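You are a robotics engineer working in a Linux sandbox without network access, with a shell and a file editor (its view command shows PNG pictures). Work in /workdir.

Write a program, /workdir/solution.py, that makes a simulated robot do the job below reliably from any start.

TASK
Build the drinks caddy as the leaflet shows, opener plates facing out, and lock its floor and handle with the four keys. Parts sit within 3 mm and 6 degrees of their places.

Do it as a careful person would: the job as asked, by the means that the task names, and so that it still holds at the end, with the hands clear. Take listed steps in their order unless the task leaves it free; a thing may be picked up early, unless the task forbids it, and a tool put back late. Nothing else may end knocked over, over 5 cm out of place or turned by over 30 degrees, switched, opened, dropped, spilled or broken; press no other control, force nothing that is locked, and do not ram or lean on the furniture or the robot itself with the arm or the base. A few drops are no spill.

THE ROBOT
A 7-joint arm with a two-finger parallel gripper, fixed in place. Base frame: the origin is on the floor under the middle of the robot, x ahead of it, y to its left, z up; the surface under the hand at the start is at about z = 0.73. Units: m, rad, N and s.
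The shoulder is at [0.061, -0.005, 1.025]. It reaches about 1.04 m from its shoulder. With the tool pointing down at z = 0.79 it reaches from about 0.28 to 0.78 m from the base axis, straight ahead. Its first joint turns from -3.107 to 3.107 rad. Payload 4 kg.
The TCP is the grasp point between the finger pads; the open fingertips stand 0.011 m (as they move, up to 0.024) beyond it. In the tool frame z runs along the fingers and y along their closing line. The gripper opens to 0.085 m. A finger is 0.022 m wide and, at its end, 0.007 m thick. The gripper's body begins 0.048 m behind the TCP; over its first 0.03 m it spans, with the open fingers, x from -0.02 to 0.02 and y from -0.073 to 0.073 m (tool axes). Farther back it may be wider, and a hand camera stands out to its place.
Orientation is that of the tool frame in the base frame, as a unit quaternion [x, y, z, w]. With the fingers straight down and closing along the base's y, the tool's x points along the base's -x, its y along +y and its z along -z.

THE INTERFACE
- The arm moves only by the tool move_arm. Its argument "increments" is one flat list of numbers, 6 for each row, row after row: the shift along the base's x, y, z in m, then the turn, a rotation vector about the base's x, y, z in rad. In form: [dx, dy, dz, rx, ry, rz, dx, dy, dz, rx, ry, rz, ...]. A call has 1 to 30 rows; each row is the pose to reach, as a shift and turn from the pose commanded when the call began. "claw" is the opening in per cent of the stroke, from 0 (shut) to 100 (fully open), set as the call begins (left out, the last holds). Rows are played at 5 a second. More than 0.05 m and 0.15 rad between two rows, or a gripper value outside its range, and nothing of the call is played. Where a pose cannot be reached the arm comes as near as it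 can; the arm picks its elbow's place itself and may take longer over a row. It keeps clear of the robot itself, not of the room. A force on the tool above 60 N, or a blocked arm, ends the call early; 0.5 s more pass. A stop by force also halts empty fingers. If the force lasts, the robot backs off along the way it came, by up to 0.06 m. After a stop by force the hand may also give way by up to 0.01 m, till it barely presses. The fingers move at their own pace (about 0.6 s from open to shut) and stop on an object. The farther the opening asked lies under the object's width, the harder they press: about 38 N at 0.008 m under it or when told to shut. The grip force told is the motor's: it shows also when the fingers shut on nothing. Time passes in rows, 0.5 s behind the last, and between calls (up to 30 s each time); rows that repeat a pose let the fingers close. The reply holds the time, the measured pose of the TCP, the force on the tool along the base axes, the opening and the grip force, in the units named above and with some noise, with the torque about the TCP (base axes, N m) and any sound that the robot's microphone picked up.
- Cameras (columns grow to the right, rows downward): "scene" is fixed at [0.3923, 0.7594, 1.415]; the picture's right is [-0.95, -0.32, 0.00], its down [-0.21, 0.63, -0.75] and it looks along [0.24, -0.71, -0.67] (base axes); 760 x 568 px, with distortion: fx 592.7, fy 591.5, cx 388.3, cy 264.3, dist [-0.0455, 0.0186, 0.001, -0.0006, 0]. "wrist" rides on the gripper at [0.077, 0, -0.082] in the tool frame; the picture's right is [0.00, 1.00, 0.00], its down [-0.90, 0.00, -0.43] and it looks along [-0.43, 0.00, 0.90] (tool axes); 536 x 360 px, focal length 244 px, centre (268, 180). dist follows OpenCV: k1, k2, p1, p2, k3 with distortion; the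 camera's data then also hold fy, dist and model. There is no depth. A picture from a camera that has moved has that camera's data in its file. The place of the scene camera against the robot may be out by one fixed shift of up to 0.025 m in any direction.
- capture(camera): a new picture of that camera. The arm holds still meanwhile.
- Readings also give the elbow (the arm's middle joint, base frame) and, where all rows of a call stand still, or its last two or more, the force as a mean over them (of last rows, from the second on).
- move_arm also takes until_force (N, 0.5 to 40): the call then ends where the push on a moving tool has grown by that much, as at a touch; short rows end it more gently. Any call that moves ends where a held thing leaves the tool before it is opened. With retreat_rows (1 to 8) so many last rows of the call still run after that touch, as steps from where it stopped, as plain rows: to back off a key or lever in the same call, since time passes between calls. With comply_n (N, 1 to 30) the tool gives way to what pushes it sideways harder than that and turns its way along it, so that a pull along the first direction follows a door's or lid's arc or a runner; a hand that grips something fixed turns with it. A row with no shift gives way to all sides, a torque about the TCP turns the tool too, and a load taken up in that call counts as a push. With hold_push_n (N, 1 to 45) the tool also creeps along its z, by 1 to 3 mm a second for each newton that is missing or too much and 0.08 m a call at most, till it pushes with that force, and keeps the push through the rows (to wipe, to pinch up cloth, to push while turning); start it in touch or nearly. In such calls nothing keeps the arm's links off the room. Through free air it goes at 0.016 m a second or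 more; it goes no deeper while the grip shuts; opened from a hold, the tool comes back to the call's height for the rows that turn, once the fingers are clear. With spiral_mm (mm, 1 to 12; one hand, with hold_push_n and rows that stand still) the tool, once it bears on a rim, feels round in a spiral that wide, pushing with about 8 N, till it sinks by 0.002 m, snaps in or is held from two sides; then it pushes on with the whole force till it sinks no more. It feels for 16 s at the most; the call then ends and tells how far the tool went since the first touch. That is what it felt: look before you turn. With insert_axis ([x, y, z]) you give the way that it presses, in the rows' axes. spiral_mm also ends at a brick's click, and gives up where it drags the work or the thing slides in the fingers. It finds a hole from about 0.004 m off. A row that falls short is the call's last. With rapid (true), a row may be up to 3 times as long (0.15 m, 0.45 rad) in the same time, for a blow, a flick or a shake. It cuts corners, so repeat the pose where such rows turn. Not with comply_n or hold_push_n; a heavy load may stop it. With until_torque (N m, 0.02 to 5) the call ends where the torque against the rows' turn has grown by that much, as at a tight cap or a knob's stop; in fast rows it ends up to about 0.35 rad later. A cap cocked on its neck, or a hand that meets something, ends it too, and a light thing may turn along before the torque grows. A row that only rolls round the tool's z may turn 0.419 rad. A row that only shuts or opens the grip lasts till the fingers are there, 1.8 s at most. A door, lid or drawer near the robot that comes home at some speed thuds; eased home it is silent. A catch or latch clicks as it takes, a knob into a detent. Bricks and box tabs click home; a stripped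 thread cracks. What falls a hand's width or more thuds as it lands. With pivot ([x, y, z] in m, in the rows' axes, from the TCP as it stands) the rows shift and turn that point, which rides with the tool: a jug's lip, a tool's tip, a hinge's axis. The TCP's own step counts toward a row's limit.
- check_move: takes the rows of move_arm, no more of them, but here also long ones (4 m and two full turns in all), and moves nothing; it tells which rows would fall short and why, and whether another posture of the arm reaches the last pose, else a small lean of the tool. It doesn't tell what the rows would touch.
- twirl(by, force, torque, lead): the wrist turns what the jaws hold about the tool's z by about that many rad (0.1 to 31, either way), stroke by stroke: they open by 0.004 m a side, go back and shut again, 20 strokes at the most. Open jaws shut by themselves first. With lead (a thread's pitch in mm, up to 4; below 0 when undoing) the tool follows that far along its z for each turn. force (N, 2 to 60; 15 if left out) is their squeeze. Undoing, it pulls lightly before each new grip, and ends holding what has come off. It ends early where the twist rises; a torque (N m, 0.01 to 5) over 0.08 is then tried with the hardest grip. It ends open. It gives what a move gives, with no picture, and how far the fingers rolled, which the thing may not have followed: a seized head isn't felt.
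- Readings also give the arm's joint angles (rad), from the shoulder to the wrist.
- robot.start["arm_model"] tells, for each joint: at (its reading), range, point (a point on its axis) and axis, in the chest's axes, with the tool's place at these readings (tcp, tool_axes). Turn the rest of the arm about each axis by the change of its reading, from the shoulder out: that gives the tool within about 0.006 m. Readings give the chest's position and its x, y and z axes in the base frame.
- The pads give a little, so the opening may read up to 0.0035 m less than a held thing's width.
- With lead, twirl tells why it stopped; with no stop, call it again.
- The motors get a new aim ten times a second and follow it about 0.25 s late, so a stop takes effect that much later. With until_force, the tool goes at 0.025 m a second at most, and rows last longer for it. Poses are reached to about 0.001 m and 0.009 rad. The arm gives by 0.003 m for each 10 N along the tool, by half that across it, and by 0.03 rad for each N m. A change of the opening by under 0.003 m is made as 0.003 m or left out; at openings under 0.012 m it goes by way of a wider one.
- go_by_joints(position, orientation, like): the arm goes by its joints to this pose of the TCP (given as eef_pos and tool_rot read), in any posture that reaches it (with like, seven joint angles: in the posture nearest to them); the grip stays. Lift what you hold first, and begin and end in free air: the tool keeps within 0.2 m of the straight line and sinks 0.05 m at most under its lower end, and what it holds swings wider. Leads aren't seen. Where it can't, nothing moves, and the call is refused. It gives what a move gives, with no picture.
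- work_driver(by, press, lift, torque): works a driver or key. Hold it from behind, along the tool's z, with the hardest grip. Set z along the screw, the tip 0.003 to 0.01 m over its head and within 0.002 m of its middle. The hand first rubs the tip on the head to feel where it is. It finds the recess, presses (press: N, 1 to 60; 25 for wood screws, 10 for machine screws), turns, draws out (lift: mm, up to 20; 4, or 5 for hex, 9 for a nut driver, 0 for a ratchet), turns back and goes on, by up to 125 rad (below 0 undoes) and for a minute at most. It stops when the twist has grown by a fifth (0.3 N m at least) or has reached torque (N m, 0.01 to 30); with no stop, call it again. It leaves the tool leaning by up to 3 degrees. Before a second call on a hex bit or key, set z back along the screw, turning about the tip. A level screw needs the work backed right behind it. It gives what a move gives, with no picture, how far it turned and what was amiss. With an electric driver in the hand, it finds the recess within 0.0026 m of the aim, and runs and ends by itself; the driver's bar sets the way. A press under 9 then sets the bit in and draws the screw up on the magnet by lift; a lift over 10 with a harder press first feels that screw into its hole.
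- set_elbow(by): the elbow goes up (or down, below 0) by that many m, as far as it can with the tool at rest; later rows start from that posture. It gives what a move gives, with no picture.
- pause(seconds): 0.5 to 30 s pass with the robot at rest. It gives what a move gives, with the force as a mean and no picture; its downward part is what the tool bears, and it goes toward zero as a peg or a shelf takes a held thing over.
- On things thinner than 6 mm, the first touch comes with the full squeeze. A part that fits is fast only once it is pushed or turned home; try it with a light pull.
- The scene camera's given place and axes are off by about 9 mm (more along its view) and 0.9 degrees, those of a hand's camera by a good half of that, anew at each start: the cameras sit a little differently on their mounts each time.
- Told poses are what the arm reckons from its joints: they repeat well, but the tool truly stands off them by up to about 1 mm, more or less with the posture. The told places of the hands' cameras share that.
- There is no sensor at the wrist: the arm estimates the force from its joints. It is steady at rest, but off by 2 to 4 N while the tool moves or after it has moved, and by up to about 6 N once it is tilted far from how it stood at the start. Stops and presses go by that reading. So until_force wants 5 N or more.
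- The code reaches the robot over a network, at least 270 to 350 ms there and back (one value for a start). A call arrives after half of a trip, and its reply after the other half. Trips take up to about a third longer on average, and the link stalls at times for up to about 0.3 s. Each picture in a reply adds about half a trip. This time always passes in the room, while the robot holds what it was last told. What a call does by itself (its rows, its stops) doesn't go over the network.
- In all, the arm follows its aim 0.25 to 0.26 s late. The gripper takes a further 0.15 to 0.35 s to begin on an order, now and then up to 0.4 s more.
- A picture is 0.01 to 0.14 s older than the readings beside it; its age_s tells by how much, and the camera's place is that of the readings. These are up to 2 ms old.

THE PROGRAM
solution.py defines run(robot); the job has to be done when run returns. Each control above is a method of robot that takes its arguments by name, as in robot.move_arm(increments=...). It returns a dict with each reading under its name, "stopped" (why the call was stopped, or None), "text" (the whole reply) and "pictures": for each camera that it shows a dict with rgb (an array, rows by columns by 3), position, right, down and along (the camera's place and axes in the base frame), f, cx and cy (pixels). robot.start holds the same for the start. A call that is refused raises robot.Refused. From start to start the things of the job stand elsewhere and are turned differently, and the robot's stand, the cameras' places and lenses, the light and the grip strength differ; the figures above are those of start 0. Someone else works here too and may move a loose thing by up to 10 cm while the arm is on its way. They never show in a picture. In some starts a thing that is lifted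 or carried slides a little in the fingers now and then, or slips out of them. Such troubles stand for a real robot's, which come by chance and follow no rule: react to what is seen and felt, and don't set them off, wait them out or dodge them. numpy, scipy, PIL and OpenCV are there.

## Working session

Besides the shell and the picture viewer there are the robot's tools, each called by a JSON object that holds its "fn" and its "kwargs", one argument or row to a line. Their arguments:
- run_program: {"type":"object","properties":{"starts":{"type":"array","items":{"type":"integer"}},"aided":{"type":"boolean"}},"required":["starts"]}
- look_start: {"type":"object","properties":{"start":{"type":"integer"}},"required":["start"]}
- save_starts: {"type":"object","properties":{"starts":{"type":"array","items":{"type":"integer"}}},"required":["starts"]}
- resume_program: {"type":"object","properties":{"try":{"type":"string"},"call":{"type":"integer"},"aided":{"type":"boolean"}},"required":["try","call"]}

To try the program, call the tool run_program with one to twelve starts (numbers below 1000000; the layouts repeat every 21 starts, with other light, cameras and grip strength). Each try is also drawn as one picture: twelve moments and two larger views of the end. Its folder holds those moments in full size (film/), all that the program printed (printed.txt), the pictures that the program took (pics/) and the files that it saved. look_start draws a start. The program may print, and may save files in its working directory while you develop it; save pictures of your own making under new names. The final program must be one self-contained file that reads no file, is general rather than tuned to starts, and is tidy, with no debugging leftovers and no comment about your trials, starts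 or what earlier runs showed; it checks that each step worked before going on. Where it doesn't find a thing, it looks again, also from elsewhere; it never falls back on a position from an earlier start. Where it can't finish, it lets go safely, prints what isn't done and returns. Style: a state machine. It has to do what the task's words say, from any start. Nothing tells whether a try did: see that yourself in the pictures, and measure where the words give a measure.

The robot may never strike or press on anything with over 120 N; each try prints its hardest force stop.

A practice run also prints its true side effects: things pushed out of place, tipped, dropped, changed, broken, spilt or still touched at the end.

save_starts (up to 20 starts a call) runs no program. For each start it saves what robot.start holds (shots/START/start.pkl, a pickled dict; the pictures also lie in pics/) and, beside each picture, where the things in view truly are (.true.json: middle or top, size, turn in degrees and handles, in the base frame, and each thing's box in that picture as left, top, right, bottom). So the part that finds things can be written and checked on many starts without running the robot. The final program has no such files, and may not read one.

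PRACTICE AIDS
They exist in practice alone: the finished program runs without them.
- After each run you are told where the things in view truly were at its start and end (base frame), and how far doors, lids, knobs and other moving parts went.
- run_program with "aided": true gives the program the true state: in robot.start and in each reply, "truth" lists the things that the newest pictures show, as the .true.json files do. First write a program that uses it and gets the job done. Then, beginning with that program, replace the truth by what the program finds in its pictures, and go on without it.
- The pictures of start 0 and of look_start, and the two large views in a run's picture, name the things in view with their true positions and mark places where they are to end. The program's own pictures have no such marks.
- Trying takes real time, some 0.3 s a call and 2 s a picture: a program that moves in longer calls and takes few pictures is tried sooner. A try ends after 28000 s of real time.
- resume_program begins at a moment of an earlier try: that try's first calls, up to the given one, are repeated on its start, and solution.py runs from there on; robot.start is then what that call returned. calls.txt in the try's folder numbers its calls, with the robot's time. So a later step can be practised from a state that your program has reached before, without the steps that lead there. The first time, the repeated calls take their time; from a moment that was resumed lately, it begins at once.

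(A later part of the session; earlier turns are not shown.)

```bash
cd /workdir && cat src/f_job.py
```

```text
# ---------------------------------------------------------------- the job

# Tours of the camera: its spots over the table, and the tool's tilt.
TOURS = [([(0.66, -0.17), (0.48, -0.17), (0.66, 0.15), (0.48, 0.15), (0.46, 0.47), (0.62, 0.45)], 25.5),
         ([(0.55, 0.58), (0.53, 0.32), (0.55, 0.0), (0.55, -0.32), (0.7, -0.25), (0.68, 0.0), (0.64, 0.3)], 0),
         ([(0.62, -0.3), (0.58, -0.05), (0.73, 0.0), (0.7, 0.28), (0.56, 0.28), (0.5, 0.58)], 25.5)]
UPRIGHT_ARM = (0.48, 0.15)
SURVEY_OPENING = 30
UP = np.array([0.0, 0.0, 1.0])
LEADS = {"end": [(0, 0, 18)], "side": [(0, -75, 0), (0, 75, 0)], "cross divider": [(0, -72, 0), (0, 72, 0)],
         "handle": [(112, 0, 9)]}
NUDGES = [(0, 0), (0, 0), (-1.2, 0), (1.2, 0), (0, 1.2), (0, -1.2)]
# What one step of the leaflet may take before the job is given up.
MOST_SETBACKS, MOST_STATES = 9, 200


def overhead(x, y, height=1.15, bearing=0.0, tilt=25.5):
    """The tool's pose that puts the camera at a point; with the usual tilt it looks straight down."""
    rotation = (spin(z=bearing) @ spin(y=-tilt))[:3, :3] @ DOWN
    return pose(np.array([x, y, height]) - rotation @ CAMERA_MOUNT[:3, 3], rotation)


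class Job:
    """The state machine: each state does its work and returns the next one."""

    def __init__(self, robot):
        self.arm, self.bench = Arm(robot), Bench()
        self.errand, self.hold = None, None
        self.exit, self.tries, self.shifts = [], 0, 0
        self.views, self.searches, self.calibrated = [], 0, False
        self.last_trouble = "the job takes too long"

    # ------------------------------------------------------------ helpers

    def way(self):
        return [self.bench.seated(self.errand.seat, place) for place in self.errand.seat.way]

    def tool_for(self, place):
        return place @ inv(self.hold)

    def leads(self):
        """The points of the held part that enter first, in the tool's frame."""
        return apply(self.hold, np.array(LEADS.get(self.errand.part.kind, [(0, 0, 0)])) * MM)

    def pads(self):
        """The middle of the finger pads, in the tool's frame."""
        return shift(z=finger_swing(self.errand.grip.width)[1] - 10)

    def present_grip(self):
        grip = copy(self.errand.grip)
        grip.tool = inv(self.hold)
        return grip

    def retry(self, reason):
        self.tries += 1
        print("!! retry", reason)
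        if self.tries >= len(NUDGES):
            raise Trouble(reason)

    def held(self):
        return [self.errand.part] if self.hold is not None else []

    def bodies(self, opening):
        """The hand, at `opening` if it is empty, and what it holds."""
        hand = bare_hand(round(self.arm.opening if self.held() else opening))
        return [hand] + [Solids([Thing(t.kind, self.hold)]) for t in self.held()]

    def route(self, target, opening=None):
        held = self.held()
        space = Space(self.bench.others(*held), [t for t in self.bench.built if t not in held])
        return space.route(self.bodies(opening), self.arm.tool, target, sum(40 if t.kind == "end" else 25 for t in held))

    def follow(self, corners, opening=None):
        """Goes through the corners of a route, with the held part or with the fingers at `opening`."""
        self.exit = []
        for corner in corners:
            if max(apart(self.arm.tool, corner)) > 1:
                self.exit = [self.arm.tool]
                self.arm.move(corner, 0.045 if self.hold is None else 0.03)
                self.exit = []
            if self.hold is not None:
                self.check_hold()
            elif abs(self.arm.opening - opening) > 2:
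                self.arm.set_opening(opening)

    def bring(self, place):
        """Carries the held part to a place, and looks at it before the way down."""
        self.follow(self.route(self.tool_for(place))[:-1])
        self.refit_hold(self.arm.look())
        self.follow(self.route(self.tool_for(place)))

    def hover(self, tool):
        """Goes to a pose, or as far above it as the hand and what it holds need."""
        space, bodies = Space(self.bench.others(*self.held())), self.bodies(SURVEY_OPENING)
        for height in range(0, 200, 20):
            target = drawn_in(raised(tool, height))
            if min(space.gap(solids, target) for solids in bodies) >= Space.FAR:
                break
        self.follow(self.route(target, SURVEY_OPENING), SURVEY_OPENING)

    def unwind(self):
        """Sets a wound-up arm right; that is a short way where its upper arm stands upright."""
        if self.arm.is_wound():
            self.hover(overhead(*UPRIGHT_ARM))
            self.arm.raise_elbow()
            with suppress(self.arm.robot.Refused):
                self.arm.swing_to(self.arm.aim)

    def look_from(self, tool):
        self.unwind()
        self.hover(tool)
        return self.arm.look([Thing(t.kind, self.hold) for t in self.held()])

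    def look_over(self, spots, height=1.15, bearing=0, tilt=25.5):
        """Adds pictures from above some spots; a spot that the arm cannot get to is left out."""
        for x, y in spots:
            try:
                self.views.append(self.look_from(overhead(x, y, height, bearing, tilt)))
            except Trouble:
                if np.linalg.norm(self.arm.force) > 15 or (self.hold is not None and not self.holding()):
                    raise

    def holding(self):
        return -4.5 < self.arm.opening - self.errand.grip.width < 2.5

    def check_hold(self):
        self.errand.part.place = self.arm.tool @ self.hold
        if not self.holding():
            raise Trouble(f"the {self.errand.part.kind} is not in the fingers")

    def close(self):
        """Grasps the part; the fingers centre it, and leave it as it stood between them otherwise."""
        grip = self.errand.grip
        resting = inv(self.arm.tool) @ self.errand.part.place
        self.arm.set_opening(0)
        self.hold = from_step(to_step(resting @ grip.tool) * (1, 0, 1, 0, 1, 0)) @ inv(grip.tool)
        self.check_hold()

    def let_go(self):
        """Opens the fingers a little. Their way out is up, or straight back if one is over the other."""
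        grip, aim = self.errand.grip, self.arm.aim
        self.arm.set_opening(grip.loose)
        self.hold = None
        self.exit = [aim @ shift(z=-grip.approach) if abs(aim[2, 1]) > 0.5 else raised(aim, grip.approach)]

    def withdraw(self, back=None):
        """Opens the fingers and takes them off the part."""
        if self.hold is not None:
            self.let_go()
        self.exit = self.exit if back is None else [back]
        self.arm.move(self.exit[0], 0.012)
        self.exit = []

    def touch_down(self, level=TABLE):
        """Lowers the held part onto the table, which levels it, and opens the fingers a little."""
        part = self.errand.part
        self.exit = [self.arm.aim]
        if not self.arm.feel(-UP, [HOVER - 4, HOVER + 44], [4, 0.6], 7):
            raise Trouble(f"the {part.kind} does not meet the table")
        self.check_hold()
        if Solids([part]).cloud[:, 2].min() > level + 9 * MM:
            raise Trouble(f"the {part.kind} meets something above the table")
        self.let_go()
        part.place = settled(part, level)

    def regrip(self, view):
        """Takes the part anew where it stands between the fingers."""
        part, grip = self.errand.part, self.errand.grip
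        self.refit(view, [part])
        if max(apart(self.arm.tool, part.place @ grip.tool)) > 3:
            self.arm.move(part.place @ grip.tool, 0.008)
        self.close()

    def slide(self, places, pace):
        """Slides the held part over the table through some places, `pace` millimetres at a time."""
        places = [levelled(p) for p in [self.errand.part.place] + places]
        tool = inv(places[0]) @ raised(self.arm.aim, 0.2)
        if not self.arm.play([p @ tool for a, b in zip(places, places[1:]) for p in between(a, b, pace * MM, 0.7 * pace * DEG)]):
            raise Trouble(f"the {self.errand.part.kind} does not slide")
        self.check_hold()

    def refit(self, view, things, shifts=(0,), yaws=(0,)):
        """Corrects the place of things that move as one; they may have slid by `shifts` along their x, or turned."""
        fit = fit_on_table([view], things, self.bench.others(*things), [(x, 0, 0, 0, 0, yaw) for x in shifts for yaw in yaws])
        if fit.score < 0.55:
            raise Trouble(f"the {things[0].kind} is not where it was")
        fit.adopt()
        return fit

    def refit_caddy(self, view, shifts=(0,)):
        return self.refit(view, [t for t in self.bench.built if t is not self.errand.part], shifts)

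    def between_pads(self, hold):
        """Whether the pads would still have the part, if it sat so in the hand."""
        points = apply(inv(self.pads()) @ hold, body(self.errand.part.kind).cloud) / MM
        return ((np.abs(points[:, 0]) < 13) & (points[:, 2] < 8)).any()

    def refit_hold(self, view):
        """The part is taken to sit as it did, unless the picture shows that it has slid between the pads.

        A key slides straight down; a board that is held off its middle also tips toward its heavy end."""
        part = self.errand.part
        part.place = view.tool @ self.hold
        others, tips = Solids(self.bench.others(part)), part.kind != "key"
        down = view.tool[:3, :3].T @ -UP
        frame = view.tool @ self.pads() @ spin(y=np.arctan2(down[0], down[2]) / DEG)
        fit = Fit([view], [part], others, frame, [0.1, 0.15, 0.1, 0.1, 0.08, 0.1])
        seeds = [(0, 0)]
        if fit.score < 0.7:
            seeds += [(z, angle) for z in range(-8, 41, 8) for angle in (range(-30, 31, 10) if tips else [0])]
        prior, search = [0.8, 0.15, 4, 0.1, 4 if tips else 0.08, 0.1], {0: 2, 2: 5, 4: 6} if tips else {0: 2.5, 2: 5}
        fits = [Fit([view], [part], others, frame, prior, search, (0, 0, z, 0, angle, 0)) for z, angle in seeds]
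        slid = max([fit] + [f for f in fits if self.between_pads(inv(view.tool) @ f.move @ part.place)],
                   key=lambda f: f.score - np.abs(f.offset) @ (0.002, 0, 0.001, 0, 0.004, 0))
        print("    slid?", round(fit.score, 2), round(slid.score, 2), slid.offset)
        if slid.score > fit.score + (0.05 if slid.offset[4] > 3 else 0.15) and (tips or abs(slid.offset[2]) > 2):
            fit = slid
        part.place = frame @ from_step(fit.offset * Fit.UNIT * (tips, 1, 1, 1, 1, 1)) @ inv(frame) @ part.place
        self.hold = inv(view.tool) @ part.place
        return fit

    def refit_hole(self, view, shifts):
        """Places the caddy by the end that the handle is to pass; returns how far (mm) that end's hole leans away."""
        seat, part = self.errand.seat, self.errand.part
        run = self.bench.frame @ seat.mirror
        ends = sorted(self.bench.fitted("end"), key=lambda t: (inv(run) @ t.place)[0, 3])
        end = ends[seat.manner == "push"]
        foot = pose(end.place[:3, 3], run[:3, :3])
        fit = max((Fit([view], [end], Solids(self.bench.others(end)), foot, [2, 2, 0.3, 0.05, 3, 1.5], search, (x, 0, 0, 0, 0, 0))
                   for x in shifts for search in (None, {0: 5, 1: 3, 4: 5})), key=lambda f: f.score - 0.003 * abs(f.offset[0]))
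        print("    hole", round(fit.score, 2), fit.count, fit.offset)
        if fit.score < 0.5:
            raise Trouble("the caddy is not where it was")
        move = foot @ from_step(fit.offset * Fit.UNIT * (1, 1, 0, 0, 0, 1)) @ inv(foot)
        for thing in self.bench.built:
            if thing is not part:
                thing.place = move @ thing.place
        return (SILL + 9) * np.sin(fit.offset[4] * DEG)

    def sight_hole(self, shifts=(0,)):
        """Measures the caddy while the handle is in it, where the handle keeps its place in the fingers."""
        view = self.arm.look()
        self.check_hold()
        return self.refit_hole(view, shifts)

    def sight(self):
        """Measures the held part and its seat in one picture."""
        if self.errand.seat.manner == "push":
            return self.sight_hole()
        view = self.arm.look()
        self.refit_hold(view)
        if self.errand.part.kind == "handle":
            return self.refit_hole(view, (0,))
        self.refit_caddy(view)
        riders = self.bench.riders()
        if riders:
            fit = Fit([view], riders, Solids(self.bench.others(*riders)), self.bench.frame, [3, 0.2, 0.2, 0.03, 0.03, 0.03], {0: 5})
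            print("    riders", round(fit.score, 2), fit.count, fit.offset)
            if fit.score > 0.65 and abs(fit.offset[0]) > 3:
                fit.adopt()

    def shortfall(self, away=0.0):
        """How far (mm) the handle still has to go through a hole that leans away."""
        return -(inv(self.way()[-1]) @ self.errand.part.place)[0, 3] / MM + away

    def advance(self, rows, origin, force):
        """Takes the tool from `origin` through some rows of the part's way in; returns False if it was stopped."""
        frame = self.way()[-2]
        steps = [shift(depth, a, b) if self.errand.part.kind == "handle" else shift(a, b, -depth) @ spin(x=pitch)
                 for depth, a, b, pitch in rows]
        free = self.arm.play([frame @ step @ inv(frame) @ origin for step in steps], until_force=force)
        self.check_hold()
        return free

    def hold_serves(self):
        """Whether the part can be put in as it sits in the fingers."""
        part, grip = self.errand.part, self.errand.grip
        slip = np.abs(to_step(inv(self.pads()) @ self.hold @ grip.tool @ self.pads())) / Fit.UNIT
        space = Space(self.bench.others(part), [t for t in self.bench.built if t is not part])
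        return slip.max() < (3 if part.kind == "key" else 7) and put_margin(space, part.kind, self.way(), self.present_grip()) > 2

    def is_seated(self, view):
        """Whether a picture shows the part at home; if it shows it a little off, the part's place is taken from it."""
        part, seat = self.errand.part, self.errand.seat
        with suppress(Trouble):
            self.refit_caddy(view)
        part.place = self.bench.seated(seat, seat.home)
        others = Solids(self.bench.others(part))
        snug = Fit([view], [part], others, part.place, [0.7, 0.7, 0.5, 0.3, 0.3, 0.3])
        free = max((Fit([view], [part], others, part.place, [2, 2, 3, 1, 1, 1], {0: 5, 1: 5, 2: 8}, (0, 0, z, 0, 0, 0))
                    for z in (0, 12, 24)), key=lambda fit: fit.score - 0.002 * abs(fit.offset[2]))
        print("    seated", round(snug.score, 2), round(free.score, 2), free.count, free.offset.round(1))
        if snug.score > max(0.65, free.score - 0.15) or (free.score > 0.65 and np.abs(free.offset[:3]).max() < 5):
            return True
        if free.score > 0.65:
            part.place = free.moved()[0].place
        return False

    def entered(self, depth):
        """Whether the held part's leading points have come that far along their way in."""
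        start, home = self.way()[-2:]
< truncated lines 304-317 >
        spots, tilt = TOURS[self.searches % len(TOURS)]
        self.look_over(spots, tilt=tilt)
        self.searches += 1
        return self.list_things if self.bench.built else self.meet_floor

    def meet_floor(self):
        """Finds the floor, and calibrates the hand camera on it."""
        floor = find_floor(self.views)
        for bearing, tilt in ((70, 20), (-70, 10)):
            self.look_over([floor.place[:2, 3] - (0.03, 0)], 1.12, bearing, tilt)
        if calibrate(self.views, floor, []) < 0.6:
            self.arm.lens.mount, self.arm.lens.zoom = np.eye(4), 1.0
            raise Trouble("the floor is not clearly to be seen")
        self.bench.things, self.bench.built = [floor], [floor]
        return self.list_things

    def list_things(self):
        """Finds every part; one that has fallen or was moved is looked at again from near by."""
        bench, held = self.bench, self.held()
        doubtful = [t for t in take_stock(bench, self.views, held) if self.calibrated or is_fallen(t)]
        for thing in doubtful:
            for bearing in (-50, 50):
                self.look_over([thing.place[:2, 3] - 0.04 * turn([0, 0, bearing * DEG])[:2, 0]], 0.95, bearing, 15)
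        if doubtful:
            bench.things = bench.others(*doubtful)
            take_stock(bench, self.views, held)
        if not self.calibrated:
            self.look_over([bench.frame[:2, 3] + (0.03, 0)], 0.95, 0, 10)
            calibrate(self.views, bench.built[0], bench.others(*bench.built))
            centre_fingers(self.views)
            self.calibrated = True
        self.views, self.searches = [], 0
        return self.reseat if held else self.choose

    def choose(self):
        if not self.bench.steps:
            return self.inspect
        if self.bench.steps[0][0].manner == "centre":
            return self.gauge
        self.errand = self.bench.next_errand()
        return self.approach

    def approach(self):
        part, grip, flip = self.errand.part, self.errand.grip, self.errand.flip
        part.place = part.place @ flip
        self.unwind()
        self.follow(self.route(part.place @ grip.start, grip.wide), grip.wide)
        view = self.arm.look()
        if self.errand.seat.manner == "push":
            with suppress(Trouble):
                self.refit_caddy(view)
        self.refit(view, self.bench.built if self.errand.seat.manner == "centre" else [part],
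                   yaws=(0, -10, 10) if part.kind == "key" else (0,))
        self.arm.settle(part.place @ grip.start)
        return self.take

    def take(self):
        part, grip, manner = self.errand.part, self.errand.grip, self.errand.seat.manner
        self.exit, self.tries = [self.arm.aim], 0
        direction = step_between(part.place @ grip.start, part.place @ grip.tool)[:3] / (grip.approach * MM)
        if self.arm.feel(direction, [grip.approach], [5], 12):
            raise Trouble(f"the fingers met something at the {part.kind}")
        way = self.way()
        self.close()
        if manner == "drag":
            self.slide(way[-1:], 5)
            part.place = levelled(part.place)
            return self.leave
        if manner == "slide" and max(apart(part.place, way[-1])) < 36:
            return self.slide_end
        return {"push": self.align, "centre": self.centre_handle}.get(manner, self.lift)

    def lift(self):
        self.arm.move(raised(self.arm.aim, 35), 0.012)
        self.check_hold()
        return self.carry

    def carry(self):
        self.bring(self.way()[0])
        return {"park": self.park, "slide": self.stand_end}.get(self.errand.seat.manner, self.align)

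    def park(self):
        self.refit_hold(self.arm.look())
        self.arm.settle(self.tool_for(self.way()[0]))
        self.touch_down(apply(self.way()[-1], body(self.errand.part.kind).cloud)[:, 2].min())
        self.errand.part.parkings += 1
        return self.leave

    def leave(self):
        """Lets go of a part that stands on the table, and sees that it stays there."""
        self.withdraw()
        self.refit(self.arm.look(), [self.errand.part])
        return self.choose

    def reseat(self):
        """Stands a part that sits badly in the fingers on the table, and takes it anew."""
        if self.errand.seat.manner == "park":
            return self.set_down
        spot = self.bench.resting_spot(self.errand.part, 0, [self.present_grip(), self.errand.grip])
        self.bring(raised(spot, HOVER))
        self.touch_down()
        self.regrip(self.arm.look())
        return self.lift

    def set_down(self):
        """Puts the held part down at the nearest spot with room."""
        part = self.errand.part
        self.bring(raised(self.bench.resting_spot(part, nearest_rest(part)[0], [self.present_grip()]), HOVER))
        self.touch_down()
        return self.leave

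    def stand_end(self):
        """Stands the end on the table before its tenon and takes it anew, so that it is truly upright."""
        self.sight()
        self.arm.settle(self.tool_for(self.way()[0]), self.leads().mean(0))
        self.touch_down()
        view = self.arm.look()
        self.refit_caddy(view)
        self.regrip(view)
        return self.hook_end

    def hook_end(self):
        """Lays one wall of the mortise against the tenon and swings the other wall round its corner."""
        seat, before = self.errand.seat, self.bench.frame
        self.exit = [self.arm.aim, raised(self.arm.aim, 35)]
        moves = [(117, 3.5, 9), (107.3, 3.5, 9), (107.3, -1.5, 9), (105, -2.3, 0), (98, -1.6, -0.7)]
        self.slide([before @ seat.mirror @ end_askew(seat.hand, *move) for move in moves], 1.5)
        self.refit_caddy(self.arm.look(), (0, -10 * seat.mirror[0, 0]))
        if abs((inv(before) @ self.bench.frame)[0, 3]) < 4 * MM:
            return self.slide_end
        self.retry(f"the {seat.name} does not go on its tenon")
        self.slide([self.errand.part.place @ shift(10)], 2)
        return self.hook_end

    def slide_end(self):
        self.slide([self.bench.frame @ self.errand.seat.home @ shift(x) for x in (26, -5)], 3)
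        return self.release

    def align(self):
        self.sight()
        if self.errand.seat.manner != "push" and not self.hold_serves():
            self.retry(f"the {self.errand.part.kind} keeps sliding in the fingers")
            return self.reseat
        a, b = NUDGES[self.tries]
        nudge = shift(0, b, a) if self.errand.part.kind == "handle" else shift(a, b, 0)
        self.exit = [self.arm.aim]
        for _ in range(3):
            target, lead = self.tool_for(self.way()[1] @ nudge), self.leads().mean(0)
            error = np.linalg.norm(apply(target, lead) - apply(self.arm.tool, lead)) / MM
            self.arm.settle(target, lead)
            if error < 2 or self.errand.seat.manner == "drop":
                break
            self.sight()
        return self.enter_hole if self.errand.part.kind == "handle" else self.insert

    def enter_hole(self):
        """Feels for the hole with the handle's tip; an end that leans away shows that the tip is blocked."""
        entry = self.arm.aim
        self.exit = [entry] + self.exit
        before = self.shortfall()
        self.advance(straight(0, 4, 1) + creeping(4, 14, 2.2 if self.tries else 1.5) + creeping(14, 18), entry, 10)
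        depth = before - self.shortfall(self.sight_hole((0, 6, 12))) - 4
        print("    gone", round(depth, 1))
        if depth > 6:
            return self.thread if self.errand.seat.manner == "thread" else self.push_through
        self.retry(f"the {self.errand.seat.name} does not go in")
        self.arm.move(entry, 0.005)
        return self.reseat if self.errand.seat.manner == "thread" and self.tries == 3 else self.align

    def thread(self):
        """Slides the handle nose down, so that it cannot bind, until it balances in the first end."""
        stroke, before = self.shortfall(), self.bench.frame
        while stroke > 2 and apart(before, self.bench.frame)[0] < 25:
            self.advance(straight(0, min(stroke, 25), 2), self.arm.aim, 12)
            stroke = self.shortfall(self.sight_hole((0, 8, 16, 24)))
            print("    short", round(stroke, 1))
            left = self.shortfall()
            self.arm.settle(self.tool_for(self.way()[-1] @ shift(-left)), apply(self.hold, (left * MM, 0, 9 * MM)))
        if stroke > 2:
            raise Trouble("the handle binds in the first end")
        self.arm.move(self.tool_for(raised(self.bench.frame @ self.errand.seat.home, 0.5)), 0.002)
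        return self.release

    def push_through(self):
        self.advance(creeping(0, self.shortfall()), self.arm.aim, 12)
        self.withdraw()
        self.bench.steps.pop(0)
        return self.choose

    def gauge(self):
        """Measures from above how evenly the handle stands out of the ends."""
        bench = self.bench
        view = self.look_from(overhead(*bench.frame[:2, 3], 1.14, heading(bench.frame) / DEG - 90))
        riders = bench.riders()
        self.refit(view, [t for t in bench.built if t not in riders], np.linspace(-40, 40, 11))
        self.refit(view, riders, np.linspace(-48, 48, 13))
        offset = (inv(bench.frame) @ bench.fitted("handle")[0].place)[0, 3] / MM
        print("    short", round(offset, 1))
        if abs(offset) < (1.2 if self.shifts < 3 else 2.5):
            self.shifts = 0
            bench.steps.pop(0)
            return self.choose
        self.shifts += 1
        if self.shifts > 6:
            raise Trouble("the handle does not come to the middle")
        if abs(offset) > 39:
            bench.steps.insert(0, PUSH_SEATS)
        self.errand = bench.next_errand()
        return self.approach

    def centre_handle(self):
        rows = [(x, y, z + 0.6, 0) for x, y, z, _ in creeping(0, self.shortfall())]
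        self.advance(rows + [(rows[-1][0], 0, 0, 0)], self.arm.aim, 12)
        self.withdraw()
        return self.choose

    def insert(self):
        """Goes in slowly, swaying at each mouth, and sees after each that the part has passed it."""
        seat, kind = self.errand.seat, self.errand.part.kind
        start, home = self.way()[-2:]
        length = apart(start, home)[0]
        clear, depth, passed = self.arm.aim, 0.0, True
        self.exit = [clear] + self.exit
        if seat.manner == "press":
            self.advance([(0, -x, 0, 0) for x in range(1, 5)], clear, 15)
        entry = self.arm.aim
        for rows in seat.stages if kind != "key" or self.tries else []:
            passed, depth = self.advance(rows, entry, 15), rows[-1][0]
            if passed and kind != "key" and seat.manner != "drop":
                self.refit_hold(self.arm.look())
                passed = self.entered(depth - 3.5)
            if not passed:
                break
        if passed:
            if seat.manner != "drop":
                rows = straight(0, 10, 1.5) if depth == 0 else []
                self.advance(rows + straight(max(depth, 10), length - 4, 5) + straight(length - 4, length + 3, 1.5), entry, 15)
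            if self.entered(length - 3.5):
                return self.release
        self.retry(f"the {seat.name} does not go in")
        self.arm.move(entry, 0.008)
        self.arm.move(clear)
        return self.reseat if self.tries % 3 == (1 if seat.manner == "drop" else 0) else self.align

    def release(self):
        part, seat = self.errand.part, self.errand.seat
        self.withdraw(self.tool_for(self.way()[0]) if part.kind == "key" else None)
        part.place = self.bench.seated(seat, seat.home)
        return self.check

    def check(self):
        """Sees that the part has stayed in its seat, if need be from above too."""
        view = self.arm.look()
        if not self.is_seated(view) and not self.is_seated(self.look_from(overhead(*self.bench.frame[:2, 3], 1.1, 40))):
            raise Trouble(f"the {self.errand.seat.name} is not in its place")
        if self.errand.part not in self.bench.built:
            self.bench.built.append(self.errand.part)
        self.bench.steps.pop(0)
        return self.choose

    def inspect(self):
        """Looks at the finished caddy from both ends; the hand stays high above it."""
        bench = self.bench
        self.look_over([apply(bench.frame, (x, 0, 0))[:2] for x in (-0.17, 0.17)], 1.14)
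        fits = [Fit(self.views, [t], Solids(bench.others(t)), t.place, [2, 2, 1.5, 1, 1, 2], {0: 3, 1: 3}) for t in bench.built]
        print("    seated", [(round(f.score, 2), f.count) for f in fits])
        amiss = [fit.things[0].kind for fit in fits if fit.count > 20 and fit.score < 0.4]
        print(f"Not sure of the {', '.join(amiss)}." if amiss else "Done: the caddy is built and locked.")

    def recover(self):
        """Backs out into free air, to look the table over again."""
        if self.hold is not None:
            self.arm.set_opening(0)
            if not self.holding():
                self.bench.things = [t for t in self.bench.things if t is not self.errand.part or t in self.bench.built]
                self.let_go()
            elif self.errand.seat.manner == "push":
                self.arm.play(glide(self.arm.aim, self.tool_for(self.way()[0]), 0.004, 0.02), until_force=15)
                self.errand.part.place = self.arm.tool @ self.hold
                self.let_go()
            elif self.errand.seat.manner in ("centre", "drag") or self.errand.part.place[2, 3] < TABLE + 2 * MM:
                self.let_go()
        exits, self.exit, self.tries = self.exit, [], 0
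        for place in exits:
            self.arm.play(glide(self.arm.aim, place, 0.01, 0.05))
        return self.search

    def give_up(self):
        """Puts down what the hand holds, draws back, and tells what is left."""
        for action in (self.recover, self.set_down, self.recover):
            with suppress(Trouble, self.arm.robot.Refused):
                if self.hold is not None or action != self.set_down:
                    action()
        with suppress(Trouble, self.arm.robot.Refused):
            if self.hold is not None:
                self.arm.feel(-UP, [400], [4], 7)
                self.withdraw()
            self.arm.move(drawn_in(raised(self.arm.aim, max(1.04 - self.arm.aim[2, 3], 0) / MM)))
        left = ", ".join(seats[0].name for seats in self.bench.steps if seats[0].manner != "centre")
        print(f"Not done, because {self.last_trouble}. Still to be put in: {left or 'nothing'}.")


def run(robot):
    job = Job(robot)
    state, steps_left, setbacks, states = job.begin, len(STEPS), 0, 0
    while state and setbacks <= MOST_SETBACKS and states <= MOST_STATES:
        try:
            state = state()
        except Exception as trouble:
            setbacks += 1
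            job.last_trouble = trouble
            state = job.recover
        states += 1
        if len(job.bench.steps) < steps_left:
            steps_left, setbacks, states = len(job.bench.steps), 0, 0
    if state:
        job.give_up()
```

{"fn": "run_program", "kwargs": {
  "starts": [310,311,312,313,314,315,316,317,318,319,320,321]
}}

```text
start 310: the program ran to its end; ended at 379 s after 218 calls; force stops 0; side effects: none; picture: runs/034_start310/film.png
truly, at the start (base frame, m): caddy floor middle [0.52, 0.049, 0.742], turned -91.0 degrees; caddy end middle [0.591, 0.328, 0.844], turned 85.0 degrees; caddy side middle [0.596, 0.384, 0.774], turned -95.0 degrees; cross divider middle [0.601, 0.436, 0.762], turned -95.0 degrees; caddy end middle [0.576, -0.167, 0.844], turned -111.0 degrees; caddy side middle [0.556, -0.219, 0.774], turned -111.0 degrees; short divider middle [0.537, -0.268, 0.762], turned -111.0 degrees; caddy handle middle [0.637, 0.152, 0.739], turned 87.0 degrees; tusk key middle [0.413, 0.238, 0.751], turned 57.0 degrees; tusk key middle [0.452, -0.14, 0.751], turned -149.0 degrees; tusk key middle [0.397, -0.222, 0.751], turned 28.0 degrees; tusk key middle [0.413, -0.096, 0.751], turned -128.0 degrees; key block middle [0.368, 0.07, 0.742], turned -90.0 degrees; end rack middle [0.596, 0.38, 0.743], turned -95.0 degrees
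truly, at the end (base frame, m): caddy floor middle [0.519, 0.045, 0.742], turned -90.0 degrees; caddy end middle [0.519, 0.122, 0.836], turned 90.0 degrees; caddy side middle [0.596, 0.384, 0.774], turned -95.0 degrees; cross divider middle [0.601, 0.436, 0.762], turned -95.0 degrees; caddy end middle [0.576, -0.167, 0.844], turned -111.0 degrees; caddy side middle [0.556, -0.219, 0.774], turned -111.0 degrees; short divider middle [0.537, -0.268, 0.762], turned -111.0 degrees; caddy handle middle [0.636, 0.135, 0.739], turned 90.0 degrees; tusk key middle [0.413, 0.238, 0.751], turned 57.0 degrees; tusk key middle [0.452, -0.14, 0.751], turned -149.0 degrees; tusk key middle [0.397, -0.222, 0.751], turned 28.0 degrees; tusk key middle [0.396, -0.103, 0.751], turned -104.0 degrees; end rack middle [0.596, 0.38, 0.743], turned -95.0 degrees
Not done, because there is no way to bring the right end to its place. Still to be put in: right end, left floor key, right floor key, far side, near side, cross divider, short divider, handle's first end, handle, left handle key, right handle key.

start 311: the program ran to its end; ended at 959 s after 464 calls; force stops 0; side effects: none; picture: runs/034_start311/film.png
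truly, at the start (base frame, m): caddy floor middle [0.675, 0.098, 0.742], turned -86.0 degrees; caddy end middle [0.647, 0.326, 0.844], turned 89.0 degrees; caddy side middle [0.648, 0.382, 0.774], turned -91.0 degrees; cross divider middle [0.65, 0.434, 0.762], turned -91.0 degrees; caddy end middle [0.588, -0.107, 0.844], turned -79.0 degrees; caddy side middle [0.599, -0.162, 0.774], turned -79.0 degrees; short divider middle [0.608, -0.213, 0.762], turned -79.0 degrees; caddy handle middle [0.825, 0.166, 0.739], turned -91.0 degrees; tusk key middle [0.523, 0.279, 0.751], turned -172.0 degrees; tusk key middle [0.682, -0.05, 0.751], turned -90.0 degrees; tusk key middle [0.624, 0.258, 0.751], turned 10.0 degrees; tusk key middle [0.483, 0.182, 0.751], turned 18.0 degrees; board rack middle [0.598, -0.158, 0.743], turned -79.0 degrees; key block middle [0.518, 0.12, 0.742], turned -90.0 degrees
truly, at the end (base frame, m): caddy floor middle [0.661, 0.095, 0.742], turned -84.0 degrees; caddy end middle [0.653, 0.172, 0.836], turned 96.0 degrees; caddy side middle [0.733, 0.103, 0.79], turned 6.0 degrees; cross divider middle [0.661, 0.096, 0.802], turned 96.0 degrees; caddy end middle [0.669, 0.017, 0.836], turned -84.0 degrees; caddy side middle [0.59, 0.089, 0.79], turned 6.0 degrees; short divider middle [0.661, 0.096, 0.802], turned 6.0 degrees; caddy handle middle [0.661, 0.094, 0.911], turned -84.0 degrees; tusk key middle [0.652, 0.187, 0.753], turned -84.0 degrees; tusk key middle [0.671, 0.002, 0.753], turned -84.0 degrees; tusk key middle [0.651, 0.187, 0.919], turned 96.0 degrees; tusk key middle [0.671, 0.002, 0.919], turned -84.0 degrees; end rack middle [0.648, 0.378, 0.743], turned -91.0 degrees; key block middle [0.518, 0.12, 0.742], turned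 -90.0 degrees
Done: the caddy is built and locked.

start 312: the program ran to its end; ended at 1084 s after 540 calls; force stops 0; side effects: none; picture: runs/034_start312/film.png
truly, at the start (base frame, m): caddy floor middle [0.513, 0.27, 0.742], turned -90.0 degrees; caddy end middle [0.421, 0.506, 0.844], turned 66.0 degrees; caddy side middle [0.443, 0.557, 0.774], turned -114.0 degrees; cross divider middle [0.464, 0.605, 0.762], turned -114.0 degrees; caddy end middle [0.59, 0.073, 0.844], turned -102.0 degrees; caddy side middle [0.578, 0.018, 0.774], turned -102.0 degrees; short divider middle [0.567, -0.032, 0.762], turned -102.0 degrees; caddy handle middle [0.677, 0.397, 0.739], turned -96.0 degrees; tusk key middle [0.358, 0.424, 0.751], turned 10.0 degrees; tusk key middle [0.409, 0.265, 0.751], turned -10.0 degrees; tusk key middle [0.608, 0.426, 0.751], turned -156.0 degrees; tusk key middle [0.372, -0.014, 0.751], turned 70.0 degrees; key block middle [0.368, 0.27, 0.742], turned -90.0 degrees; end rack middle [0.441, 0.554, 0.743], turned -114.0 degrees; board rack middle [0.579, 0.022, 0.743], turned -102.0 degrees; caddy leaflet middle [0.817, 0.19, 0.863], turned -90.0 degrees
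truly, at the end (base frame, m): caddy floor middle [0.516, 0.267, 0.742], turned -92.0 degrees; caddy end middle [0.518, 0.345, 0.836], turned 88.0 degrees; caddy side middle [0.444, 0.27, 0.79], turned -2.0 degrees; cross divider middle [0.516, 0.268, 0.802], turned -92.0 degrees; caddy end middle [0.514, 0.189, 0.836], turned -92.0 degrees; caddy side middle [0.588, 0.266, 0.79], turned -2.0 degrees; short divider middle [0.516, 0.268, 0.802], turned -1.0 degrees; caddy handle middle [0.517, 0.266, 0.911], turned -92.0 degrees; tusk key middle [0.519, 0.36, 0.753], turned 88.0 degrees; tusk key middle [0.514, 0.173, 0.919], turned -92.0 degrees; tusk key middle [0.519, 0.359, 0.919], turned -92.0 degrees; end rack middle [0.441, 0.554, 0.743], turned -114.0 degrees; key block middle [0.368, 0.27, 0.742], turned -90.0 degrees
Done: the caddy is built and locked.

start 313: the program ran to its end; ended at 2126 s after 982 calls; force stops 0; side effects: none; picture: runs/034_start313/film.png
truly, at the start (base frame, m): caddy floor middle [0.522, 0.128, 0.742], turned -91.0 degrees; caddy end middle [0.45, 0.31, 0.844], turned 77.0 degrees; caddy side middle [0.463, 0.364, 0.774], turned -103.0 degrees; cross divider middle [0.475, 0.415, 0.762], turned -103.0 degrees; caddy end middle [0.601, -0.133, 0.844], turned -85.0 degrees; caddy side middle [0.606, -0.189, 0.774], turned -85.0 degrees; short divider middle [0.611, -0.24, 0.762], turned -85.0 degrees; caddy handle middle [0.648, 0.037, 0.739], turned 92.0 degrees; tusk key middle [0.572, 0.276, 0.751], turned 129.0 degrees; tusk key middle [0.476, -0.152, 0.751], turned 13.0 degrees; tusk key middle [0.56, -0.067, 0.751], turned -13.0 degrees; tusk key middle [0.482, -0.056, 0.751], turned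 53.0 degrees; key block middle [0.368, 0.12, 0.742], turned -90.0 degrees; end rack middle [0.462, 0.36, 0.743], turned -103.0 degrees
truly, at the end (base frame, m): caddy floor middle [0.488, 0.092, 0.742], turned -85.0 degrees; caddy end middle [0.482, 0.169, 0.836], turned 95.0 degrees; caddy side middle [0.556, 0.099, 0.76], turned 5.0 degrees; cross divider middle [0.553, 0.464, 0.733], turned 12.0 degrees; caddy end middle [0.494, 0.014, 0.836], turned -85.0 degrees; caddy side middle [0.451, 0.067, 0.758], turned 80.0 degrees; short divider middle [0.611, -0.24, 0.762], turned -85.0 degrees; caddy handle middle [0.655, 0.057, 0.739], turned 95.0 degrees; tusk key middle [0.481, 0.184, 0.753], turned -85.0 degrees; end rack middle [0.462, 0.36, 0.743], turned -103.0 degrees
Not done, because the cross divider is not to be seen. Still to be put in: cross divider, short divider, handle's first end, handle, left handle key, right handle key.

start 314: the program ran to its end; ended at 788 s after 391 calls; force stops 0; side effects: none; picture: runs/034_start314/film.png
truly, at the start (base frame, m): caddy floor middle [0.594, 0.133, 0.742], turned -84.0 degrees; caddy end middle [0.67, 0.338, 0.844], turned 106.0 degrees; caddy side middle [0.654, 0.392, 0.774], turned -74.0 degrees; cross divider middle [0.64, 0.442, 0.762], turned -74.0 degrees; caddy end middle [0.527, -0.121, 0.844], turned -83.0 degrees; caddy side middle [0.533, -0.177, 0.774], turned -83.0 degrees; short divider middle [0.539, -0.229, 0.762], turned -83.0 degrees; caddy handle middle [0.741, 0.161, 0.739], turned -82.0 degrees; tusk key middle [0.516, 0.316, 0.751], turned 103.0 degrees; tusk key middle [0.52, -0.033, 0.751], turned 43.0 degrees; tusk key middle [0.468,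 0.357, 0.751], turned -170.0 degrees; tusk key middle [0.466, -0.044, 0.751], turned 3.0 degrees; board rack middle [0.533, -0.173, 0.743], turned -83.0 degrees; key block middle [0.468, 0.12, 0.742], turned -90.0 degrees
truly, at the end (base frame, m): caddy floor middle [0.598, 0.132, 0.742], turned -83.0 degrees; caddy end middle [0.588, 0.209, 0.836], turned 98.0 degrees; caddy side middle [0.67, 0.142, 0.79], turned 8.0 degrees; cross divider middle [0.599, 0.133, 0.802], turned -83.0 degrees; caddy end middle [0.608, 0.054, 0.836], turned -82.0 degrees; caddy side middle [0.527, 0.123, 0.79], turned 8.0 degrees; short divider middle [0.598, 0.133, 0.802], turned 8.0 degrees; caddy handle middle [0.598, 0.132, 0.911], turned -82.0 degrees; tusk key middle [0.586, 0.224, 0.753], turned 97.0 degrees; tusk key middle [0.586, 0.224, 0.919], turned -82.0 degrees; tusk key middle [0.61, 0.04, 0.919], turned -82.0 degrees; end rack middle [0.655, 0.388, 0.743], turned -74.0 degrees; key block middle [0.468, 0.12, 0.742], turned -90.0 degrees
Done: the caddy is built and locked.

start 315: the program ran to its end; ended at 473 s after 272 calls; force stops 0; side effects: none; picture: runs/034_start315/film.png
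truly, at the start (base frame, m): caddy floor middle [0.659, 0.154, 0.742], turned -105.0 degrees; caddy end middle [0.59, 0.358, 0.844], turned 53.0 degrees; caddy side middle [0.623, 0.402, 0.774], turned -127.0 degrees; cross divider middle [0.655, 0.444, 0.762], turned -127.0 degrees; caddy end middle [0.674, -0.133, 0.844], turned -115.0 degrees; caddy side middle [0.65, -0.184, 0.774], turned -115.0 degrees; short divider middle [0.628, -0.231, 0.762], turned -115.0 degrees; caddy handle middle [0.804, 0.083, 0.739], turned 84.0 degrees; tusk key middle [0.539, -0.084, 0.751], turned 93.0 degrees; tusk key middle [0.518, -0.002, 0.751], turned 122.0 degrees; tusk key middle [0.727, -0.038, 0.751], turned -85.0 degrees; tusk key middle [0.614, -0.018, 0.751], turned 36.0 degrees; board rack middle [0.652, -0.18, 0.743], turned -115.0 degrees; polishing cloth middle [0.63, -0.48, 0.751], its own corners [[0.543, -0.446, 0.739], [0.589, -0.489, 0.732], [0.592, -0.533, 0.755], [0.753, -0.393, 0.731]], 28% lying open; oil bottle middle [0.808, -0.43, 0.767], turned -90.0 degrees
truly, at the end (base frame, m): caddy floor middle [0.647, 0.12, 0.742], turned -100.0 degrees; caddy end middle [0.66, 0.196, 0.836], turned 80.0 degrees; caddy side middle [0.623, 0.402, 0.774], turned -127.0 degrees; cross divider middle [0.655, 0.444, 0.762], turned -127.0 degrees; caddy end middle [0.634, 0.042, 0.836], turned -100.0 degrees; caddy side middle [0.65, -0.184, 0.774], turned -115.0 degrees; short divider middle [0.628, -0.231, 0.762], turned -115.0 degrees; caddy handle middle [0.487, -0.149, 0.739], turned 90.0 degrees; tusk key middle [0.539, -0.084, 0.751], turned 93.0 degrees; tusk key middle [0.518, -0.002, 0.751], turned 122.0 degrees; tusk key middle [0.548, -0.148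, 0.751], turned -150.0 degrees; end rack middle [0.621, 0.399, 0.743], turned -127.0 degrees
Not done, because there is no way to bring the left floor key to its place. Still to be put in: left floor key, right floor key, far side, near side, cross divider, short divider, handle's first end, handle, left handle key, right handle key.

start 316: the program ran to its end; ended at 842 s after 394 calls; force stops 0; side effects: none; picture: runs/034_start316/film.png
truly, at the start (base frame, m): caddy floor middle [0.56, 0.07, 0.742], turned -102.0 degrees; caddy end middle [0.49, 0.378, 0.844], turned 89.0 degrees; caddy side middle [0.491, 0.434, 0.774], turned -91.0 degrees; cross divider middle [0.492, 0.486, 0.762], turned -91.0 degrees; caddy end middle [0.614, -0.124, 0.844], turned -93.0 degrees; caddy side middle [0.611, -0.18, 0.774], turned -93.0 degrees; short divider middle [0.608, -0.232, 0.762], turned -93.0 degrees; caddy handle middle [0.643, 0.368, 0.739], turned -80.0 degrees; tusk key middle [0.44, 0.31, 0.751], turned 69.0 degrees; tusk key middle [0.374, 0.329, 0.751], turned 132.0 degrees; tusk key middle [0.424, 0.031, 0.751], turned 42.0 degrees; tusk key middle [0.349, -0.051, 0.751], turned 25.0 degrees; end rack middle [0.491, 0.43, 0.743], turned -91.0 degrees; key block middle [0.368, 0.12, 0.742], turned -90.0 degrees; caddy leaflet middle [0.813, 0.158, 0.863], turned -89.0 degrees
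truly, at the end (base frame, m): caddy floor middle [0.559, 0.068, 0.742], turned -104.0 degrees; caddy end middle [0.578, 0.144, 0.836], turned 76.0 degrees; caddy side middle [0.49, 0.086, 0.79], turned -14.0 degrees; cross divider middle [0.56, 0.069, 0.802], turned -104.0 degrees; caddy end middle [0.54, -0.007, 0.836], turned -104.0 degrees; caddy side middle [0.629, 0.051, 0.79], turned -14.0 degrees; short divider middle [0.56, 0.069, 0.802], turned -13.0 degrees; caddy handle middle [0.558, 0.068, 0.911], turned -104.0 degrees; tusk key middle [0.582, 0.158, 0.753], turned 76.0 degrees; tusk key middle [0.536, -0.022, 0.919], turned 76.0 degrees; tusk key middle [0.58, 0.158, 0.919], turned 76.0 degrees; caddy leaflet middle [0.813, 0.158, 0.863], turned -89.0 degrees; end rack middle [0.491, 0.43, 0.743], turned -91.0 degrees; key block middle [0.368, 0.12, 0.742], turned -90.0 degrees
Done: the caddy is built and locked.

start 317: the program ran to its end; ended at 444 s after 260 calls; force stops 0; side effects: none; picture: runs/034_start317/film.png
truly, at the start (base frame, m): caddy floor middle [0.609, 0.081, 0.742], turned -81.0 degrees; caddy end middle [0.615, 0.319, 0.844], turned 65.0 degrees; caddy side middle [0.638, 0.37, 0.774], turned -115.0 degrees; cross divider middle [0.66, 0.417, 0.762], turned -115.0 degrees; caddy end middle [0.714, -0.186, 0.844], turned -104.0 degrees; caddy side middle [0.7, -0.24, 0.774], turned -104.0 degrees; short divider middle [0.687, -0.29, 0.762], turned -104.0 degrees; caddy handle middle [0.747, 0.075, 0.739], turned -89.0 degrees; tusk key middle [0.624, -0.114, 0.751], turned 67.0 degrees; tusk key middle [0.666, 0.242, 0.751], turned -67.0 degrees; tusk key middle [0.503, -0.144, 0.751],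 turned 119.0 degrees; tusk key middle [0.528, 0.239, 0.751], turned -164.0 degrees; key block middle [0.468, 0.07, 0.742], turned -90.0 degrees; board rack middle [0.701, -0.236, 0.743], turned -104.0 degrees
truly, at the end (base frame, m): caddy floor middle [0.609, 0.078, 0.742], turned -81.0 degrees; caddy end middle [0.597, 0.155, 0.836], turned 99.0 degrees; caddy side middle [0.638, 0.37, 0.774], turned -115.0 degrees; cross divider middle [0.66, 0.417, 0.762], turned -115.0 degrees; caddy end middle [0.714, -0.186, 0.844], turned -104.0 degrees; caddy side middle [0.7, -0.24, 0.774], turned -104.0 degrees; short divider middle [0.687, -0.29, 0.762], turned -104.0 degrees; caddy handle middle [0.557, -0.222, 0.739], turned -90.0 degrees; tusk key middle [0.624, -0.114, 0.751], turned 67.0 degrees; tusk key middle [0.716, 0.26, 0.751], turned -89.0 degrees; tusk key middle [0.503, -0.144, 0.751], turned 119.0 degrees; tusk key middle [0.515, 0.26, 0.751], turned -109.0 degrees; end rack middle [0.637, 0.366, 0.743], turned -115.0 degrees
Not done, because there is no way to bring the right end to its place. Still to be put in: right end, left floor key, right floor key, far side, near side, cross divider, short divider, handle's first end, handle, left handle key, right handle key.

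start 318: the program ran to its end; ended at 997 s after 481 calls; force stops 0; side effects: none; picture: runs/034_start318/film.png
truly, at the start (base frame, m): caddy floor middle [0.572, 0.143, 0.742], turned -90.0 degrees; caddy end middle [0.563, 0.386, 0.844], turned 100.0 degrees; caddy side middle [0.554, 0.441, 0.774], turned -80.0 degrees; cross divider middle [0.546, 0.492, 0.762], turned -80.0 degrees; caddy end middle [0.535, -0.097, 0.844], turned -97.0 degrees; caddy side middle [0.528, -0.153, 0.774], turned -97.0 degrees; short divider middle [0.522, -0.204, 0.762], turned -97.0 degrees; caddy handle middle [0.693, 0.16, 0.739], turned -87.0 degrees; tusk key middle [0.433, -0.036, 0.751], turned 148.0 degrees; tusk key middle [0.399, 0.427, 0.751], turned 9.0 degrees; tusk key middle [0.42, -0.075, 0.751], turned 96.0 degrees; tusk key middle [0.616, -0.029, 0.751], turned 84.0 degrees; board rack middle [0.529, -0.149, 0.743], turned -97.0 degrees; key block middle [0.418, 0.12, 0.742], turned -90.0 degrees; caddy leaflet middle [0.828, 0.096, 0.863], turned -89.0 degrees
truly, at the end (base frame, m): caddy floor middle [0.575, 0.139, 0.742], turned -90.0 degrees; caddy end middle [0.576, 0.217, 0.836], turned 90.0 degrees; caddy side middle [0.503, 0.141, 0.79], turned 0.0 degrees; cross divider middle [0.575, 0.141, 0.802], turned -90.0 degrees; caddy end middle [0.575, 0.061, 0.836], turned -90.0 degrees; caddy side middle [0.647, 0.14, 0.79], turned 0.0 degrees; short divider middle [0.575, 0.14, 0.802], turned 0.0 degrees; caddy handle middle [0.575, 0.139, 0.911], turned -90.0 degrees; tusk key middle [0.575, 0.046, 0.919], turned 90.0 degrees; tusk key middle [0.575, 0.232, 0.753], turned -90.0 degrees; tusk key middle [0.576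, 0.232, 0.919], turned -90.0 degrees; end rack middle [0.555, 0.437, 0.743], turned -80.0 degrees; key block middle [0.418, 0.12, 0.742], turned -90.0 degrees; caddy leaflet middle [0.828, 0.096, 0.863], turned -89.0 degrees
Done: the caddy is built and locked.

start 319: the program ran to its end; ended at 835 s after 396 calls; force stops 0; side effects: none; picture: runs/034_start319/film.png
truly, at the start (base frame, m): caddy floor middle [0.557, 0.245, 0.742], turned -90.0 degrees; caddy end middle [0.564, 0.441, 0.844], turned 84.0 degrees; caddy side middle [0.57, 0.497, 0.774], turned -96.0 degrees; cross divider middle [0.576, 0.549, 0.762], turned -96.0 degrees; caddy end middle [0.577, -0.023, 0.844], turned -87.0 degrees; caddy side middle [0.58, -0.079, 0.774], turned -87.0 degrees; short divider middle [0.583, -0.131, 0.762], turned -87.0 degrees; caddy handle middle [0.69, 0.212, 0.739], turned -81.0 degrees; tusk key middle [0.431, 0.413, 0.751], turned 130.0 degrees; tusk key middle [0.564, 0.039, 0.751], turned -167.0 degrees; tusk key middle [0.383, 0.047, 0.751], turned -106.0 degrees; tusk key middle [0.472, 0.07, 0.751], turned 2.0 degrees; key block middle [0.418, 0.22, 0.742], turned -90.0 degrees; board rack middle [0.58, -0.075, 0.743], turned -87.0 degrees
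truly, at the end (base frame, m): caddy floor middle [0.557, 0.242, 0.742], turned -91.0 degrees; caddy end middle [0.558, 0.32, 0.836], turned 89.0 degrees; caddy side middle [0.629, 0.242, 0.79], turned 179.0 degrees; cross divider middle [0.557, 0.243, 0.802], turned -91.0 degrees; caddy end middle [0.555, 0.164, 0.836], turned -91.0 degrees; caddy side middle [0.485, 0.245, 0.79], turned -1.0 degrees; short divider middle [0.557, 0.243, 0.802], turned -1.0 degrees; caddy handle middle [0.557, 0.241, 0.911], turned -91.0 degrees; tusk key middle [0.559, 0.335, 0.753], turned 89.0 degrees; tusk key middle [0.555, 0.149, 0.919], turned 89.0 degrees; tusk key middle [0.558, 0.334, 0.919], turned 89.0 degrees; end rack middle [0.57, 0.493, 0.743], turned -96.0 degrees; key block middle [0.418, 0.22, 0.742], turned -90.0 degrees; caddy leaflet middle [0.874, 0.269, 0.863], turned -79.0 degrees
Done: the caddy is built and locked.

start 320: the program ran to its end; ended at 891 s after 451 calls; force stops 0; side effects: none; picture: runs/034_start320/film.png
truly, at the start (base frame, m): caddy floor middle [0.613, 0.22, 0.742], turned -90.0 degrees; caddy end middle [0.602, 0.458, 0.844], turned 126.0 degrees; caddy side middle [0.569, 0.503, 0.774], turned -54.0 degrees; cross divider middle [0.538, 0.545, 0.762], turned -54.0 degrees; caddy end middle [0.537, 0.022, 0.844], turned -95.0 degrees; caddy side middle [0.533, -0.034, 0.774], turned -95.0 degrees; short divider middle [0.529, -0.085, 0.762], turned -95.0 degrees; caddy handle middle [0.731, 0.208, 0.739], turned 89.0 degrees; tusk key middle [0.761, 0.374, 0.751], turned -41.0 degrees; tusk key middle [0.581, 0.363, 0.751], turned 11.0 degrees; tusk key middle [0.505, 0.169, 0.751], turned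 149.0 degrees; tusk key middle [0.618, -0.132, 0.751], turned -92.0 degrees; key block middle [0.468, 0.22, 0.742], turned -90.0 degrees; board rack middle [0.533, -0.03, 0.743], turned -95.0 degrees; end rack middle [0.571, 0.5, 0.743], turned -54.0 degrees; caddy leaflet middle [0.93, 0.235, 0.863], turned -87.0 degrees
truly, at the end (base frame, m): caddy floor middle [0.599, 0.218, 0.742], turned -89.0 degrees; caddy end middle [0.598, 0.296, 0.836], turned 91.0 degrees; caddy side middle [0.528, 0.218, 0.79], turned 1.0 degrees; cross divider middle [0.6, 0.22, 0.802], turned -89.0 degrees; caddy end middle [0.601, 0.139, 0.836], turned -89.0 degrees; caddy side middle [0.672, 0.22, 0.79], turned 1.0 degrees; short divider middle [0.6, 0.219, 0.802], turned 2.0 degrees; caddy handle middle [0.599, 0.218, 0.911], turned -89.0 degrees; tusk key middle [0.601, 0.125, 0.919], turned 91.0 degrees; tusk key middle [0.598, 0.311, 0.753], turned -89.0 degrees; tusk key middle [0.6, 0.125, 0.753], turned -89.0 degrees; tusk key middle [0.598, 0.31, 0.919], turned 91.0 degrees; end rack middle [0.571, 0.5, 0.743], turned -54.0 degrees; key block middle [0.468, 0.22, 0.742], turned -90.0 degrees; caddy leaflet middle [0.93, 0.235, 0.863], turned -87.0 degrees
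Done: the caddy is built and locked.

start 321: the program ran to its end; ended at 992 s after 482 calls; force stops 0; side effects: none; picture: runs/034_start321/film.png
truly, at the start (base frame, m): caddy floor middle [0.546, 0.154, 0.742], turned -96.0 degrees; caddy end middle [0.478, 0.45, 0.844], turned 86.0 degrees; cross divider middle [0.486, 0.558, 0.762], turned -94.0 degrees; caddy end middle [0.567, -0.015, 0.844], turned -84.0 degrees; caddy side middle [0.573, -0.071, 0.774], turned -84.0 degrees; short divider middle [0.579, -0.122, 0.762], turned -84.0 degrees; caddy handle middle [0.689, 0.235, 0.739], turned -96.0 degrees; tusk key middle [0.558, 0.371, 0.751], turned 142.0 degrees; tusk key middle [0.426, 0.359, 0.751], turned -131.0 degrees; tusk key middle [0.398, 0.089, 0.751], turned -99.0 degrees; tusk key middle [0.695, 0.065, 0.751], turned -94.0 degrees; board rack middle [0.573, -0.067, 0.743], turned -84.0 degrees; key block middle [0.418, 0.22, 0.742], turned -90.0 degrees
truly, at the end (base frame, m): caddy floor middle [0.553, 0.167, 0.742], turned -96.0 degrees; caddy end middle [0.561, 0.244, 0.836], turned 84.0 degrees; caddy side middle [0.482, 0.175, 0.79], turned -6.0 degrees; cross divider middle [0.554, 0.167, 0.802], turned -96.0 degrees; caddy end middle [0.545, 0.089, 0.836], turned -96.0 degrees; caddy side middle [0.625, 0.159, 0.79], turned -6.0 degrees; caddy handle middle [0.554, 0.166, 0.911], turned -96.0 degrees; tusk key middle [0.564, 0.258, 0.919], turned -96.0 degrees; tusk key middle [0.563, 0.259, 0.753], turned -96.0 degrees; tusk key middle [0.542, 0.075, 0.753], turned -96.0 degrees; tusk key middle [0.544, 0.074, 0.919], turned 84.0 degrees; key block middle [0.418, 0.22, 0.742], turned -90.0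 degrees; end rack middle [0.482, 0.502, 0.743], turned -94.0 degrees; caddy leaflet middle [0.873, 0.303, 0.863], turned -82.0 degrees
Done: the caddy is built and locked.
```

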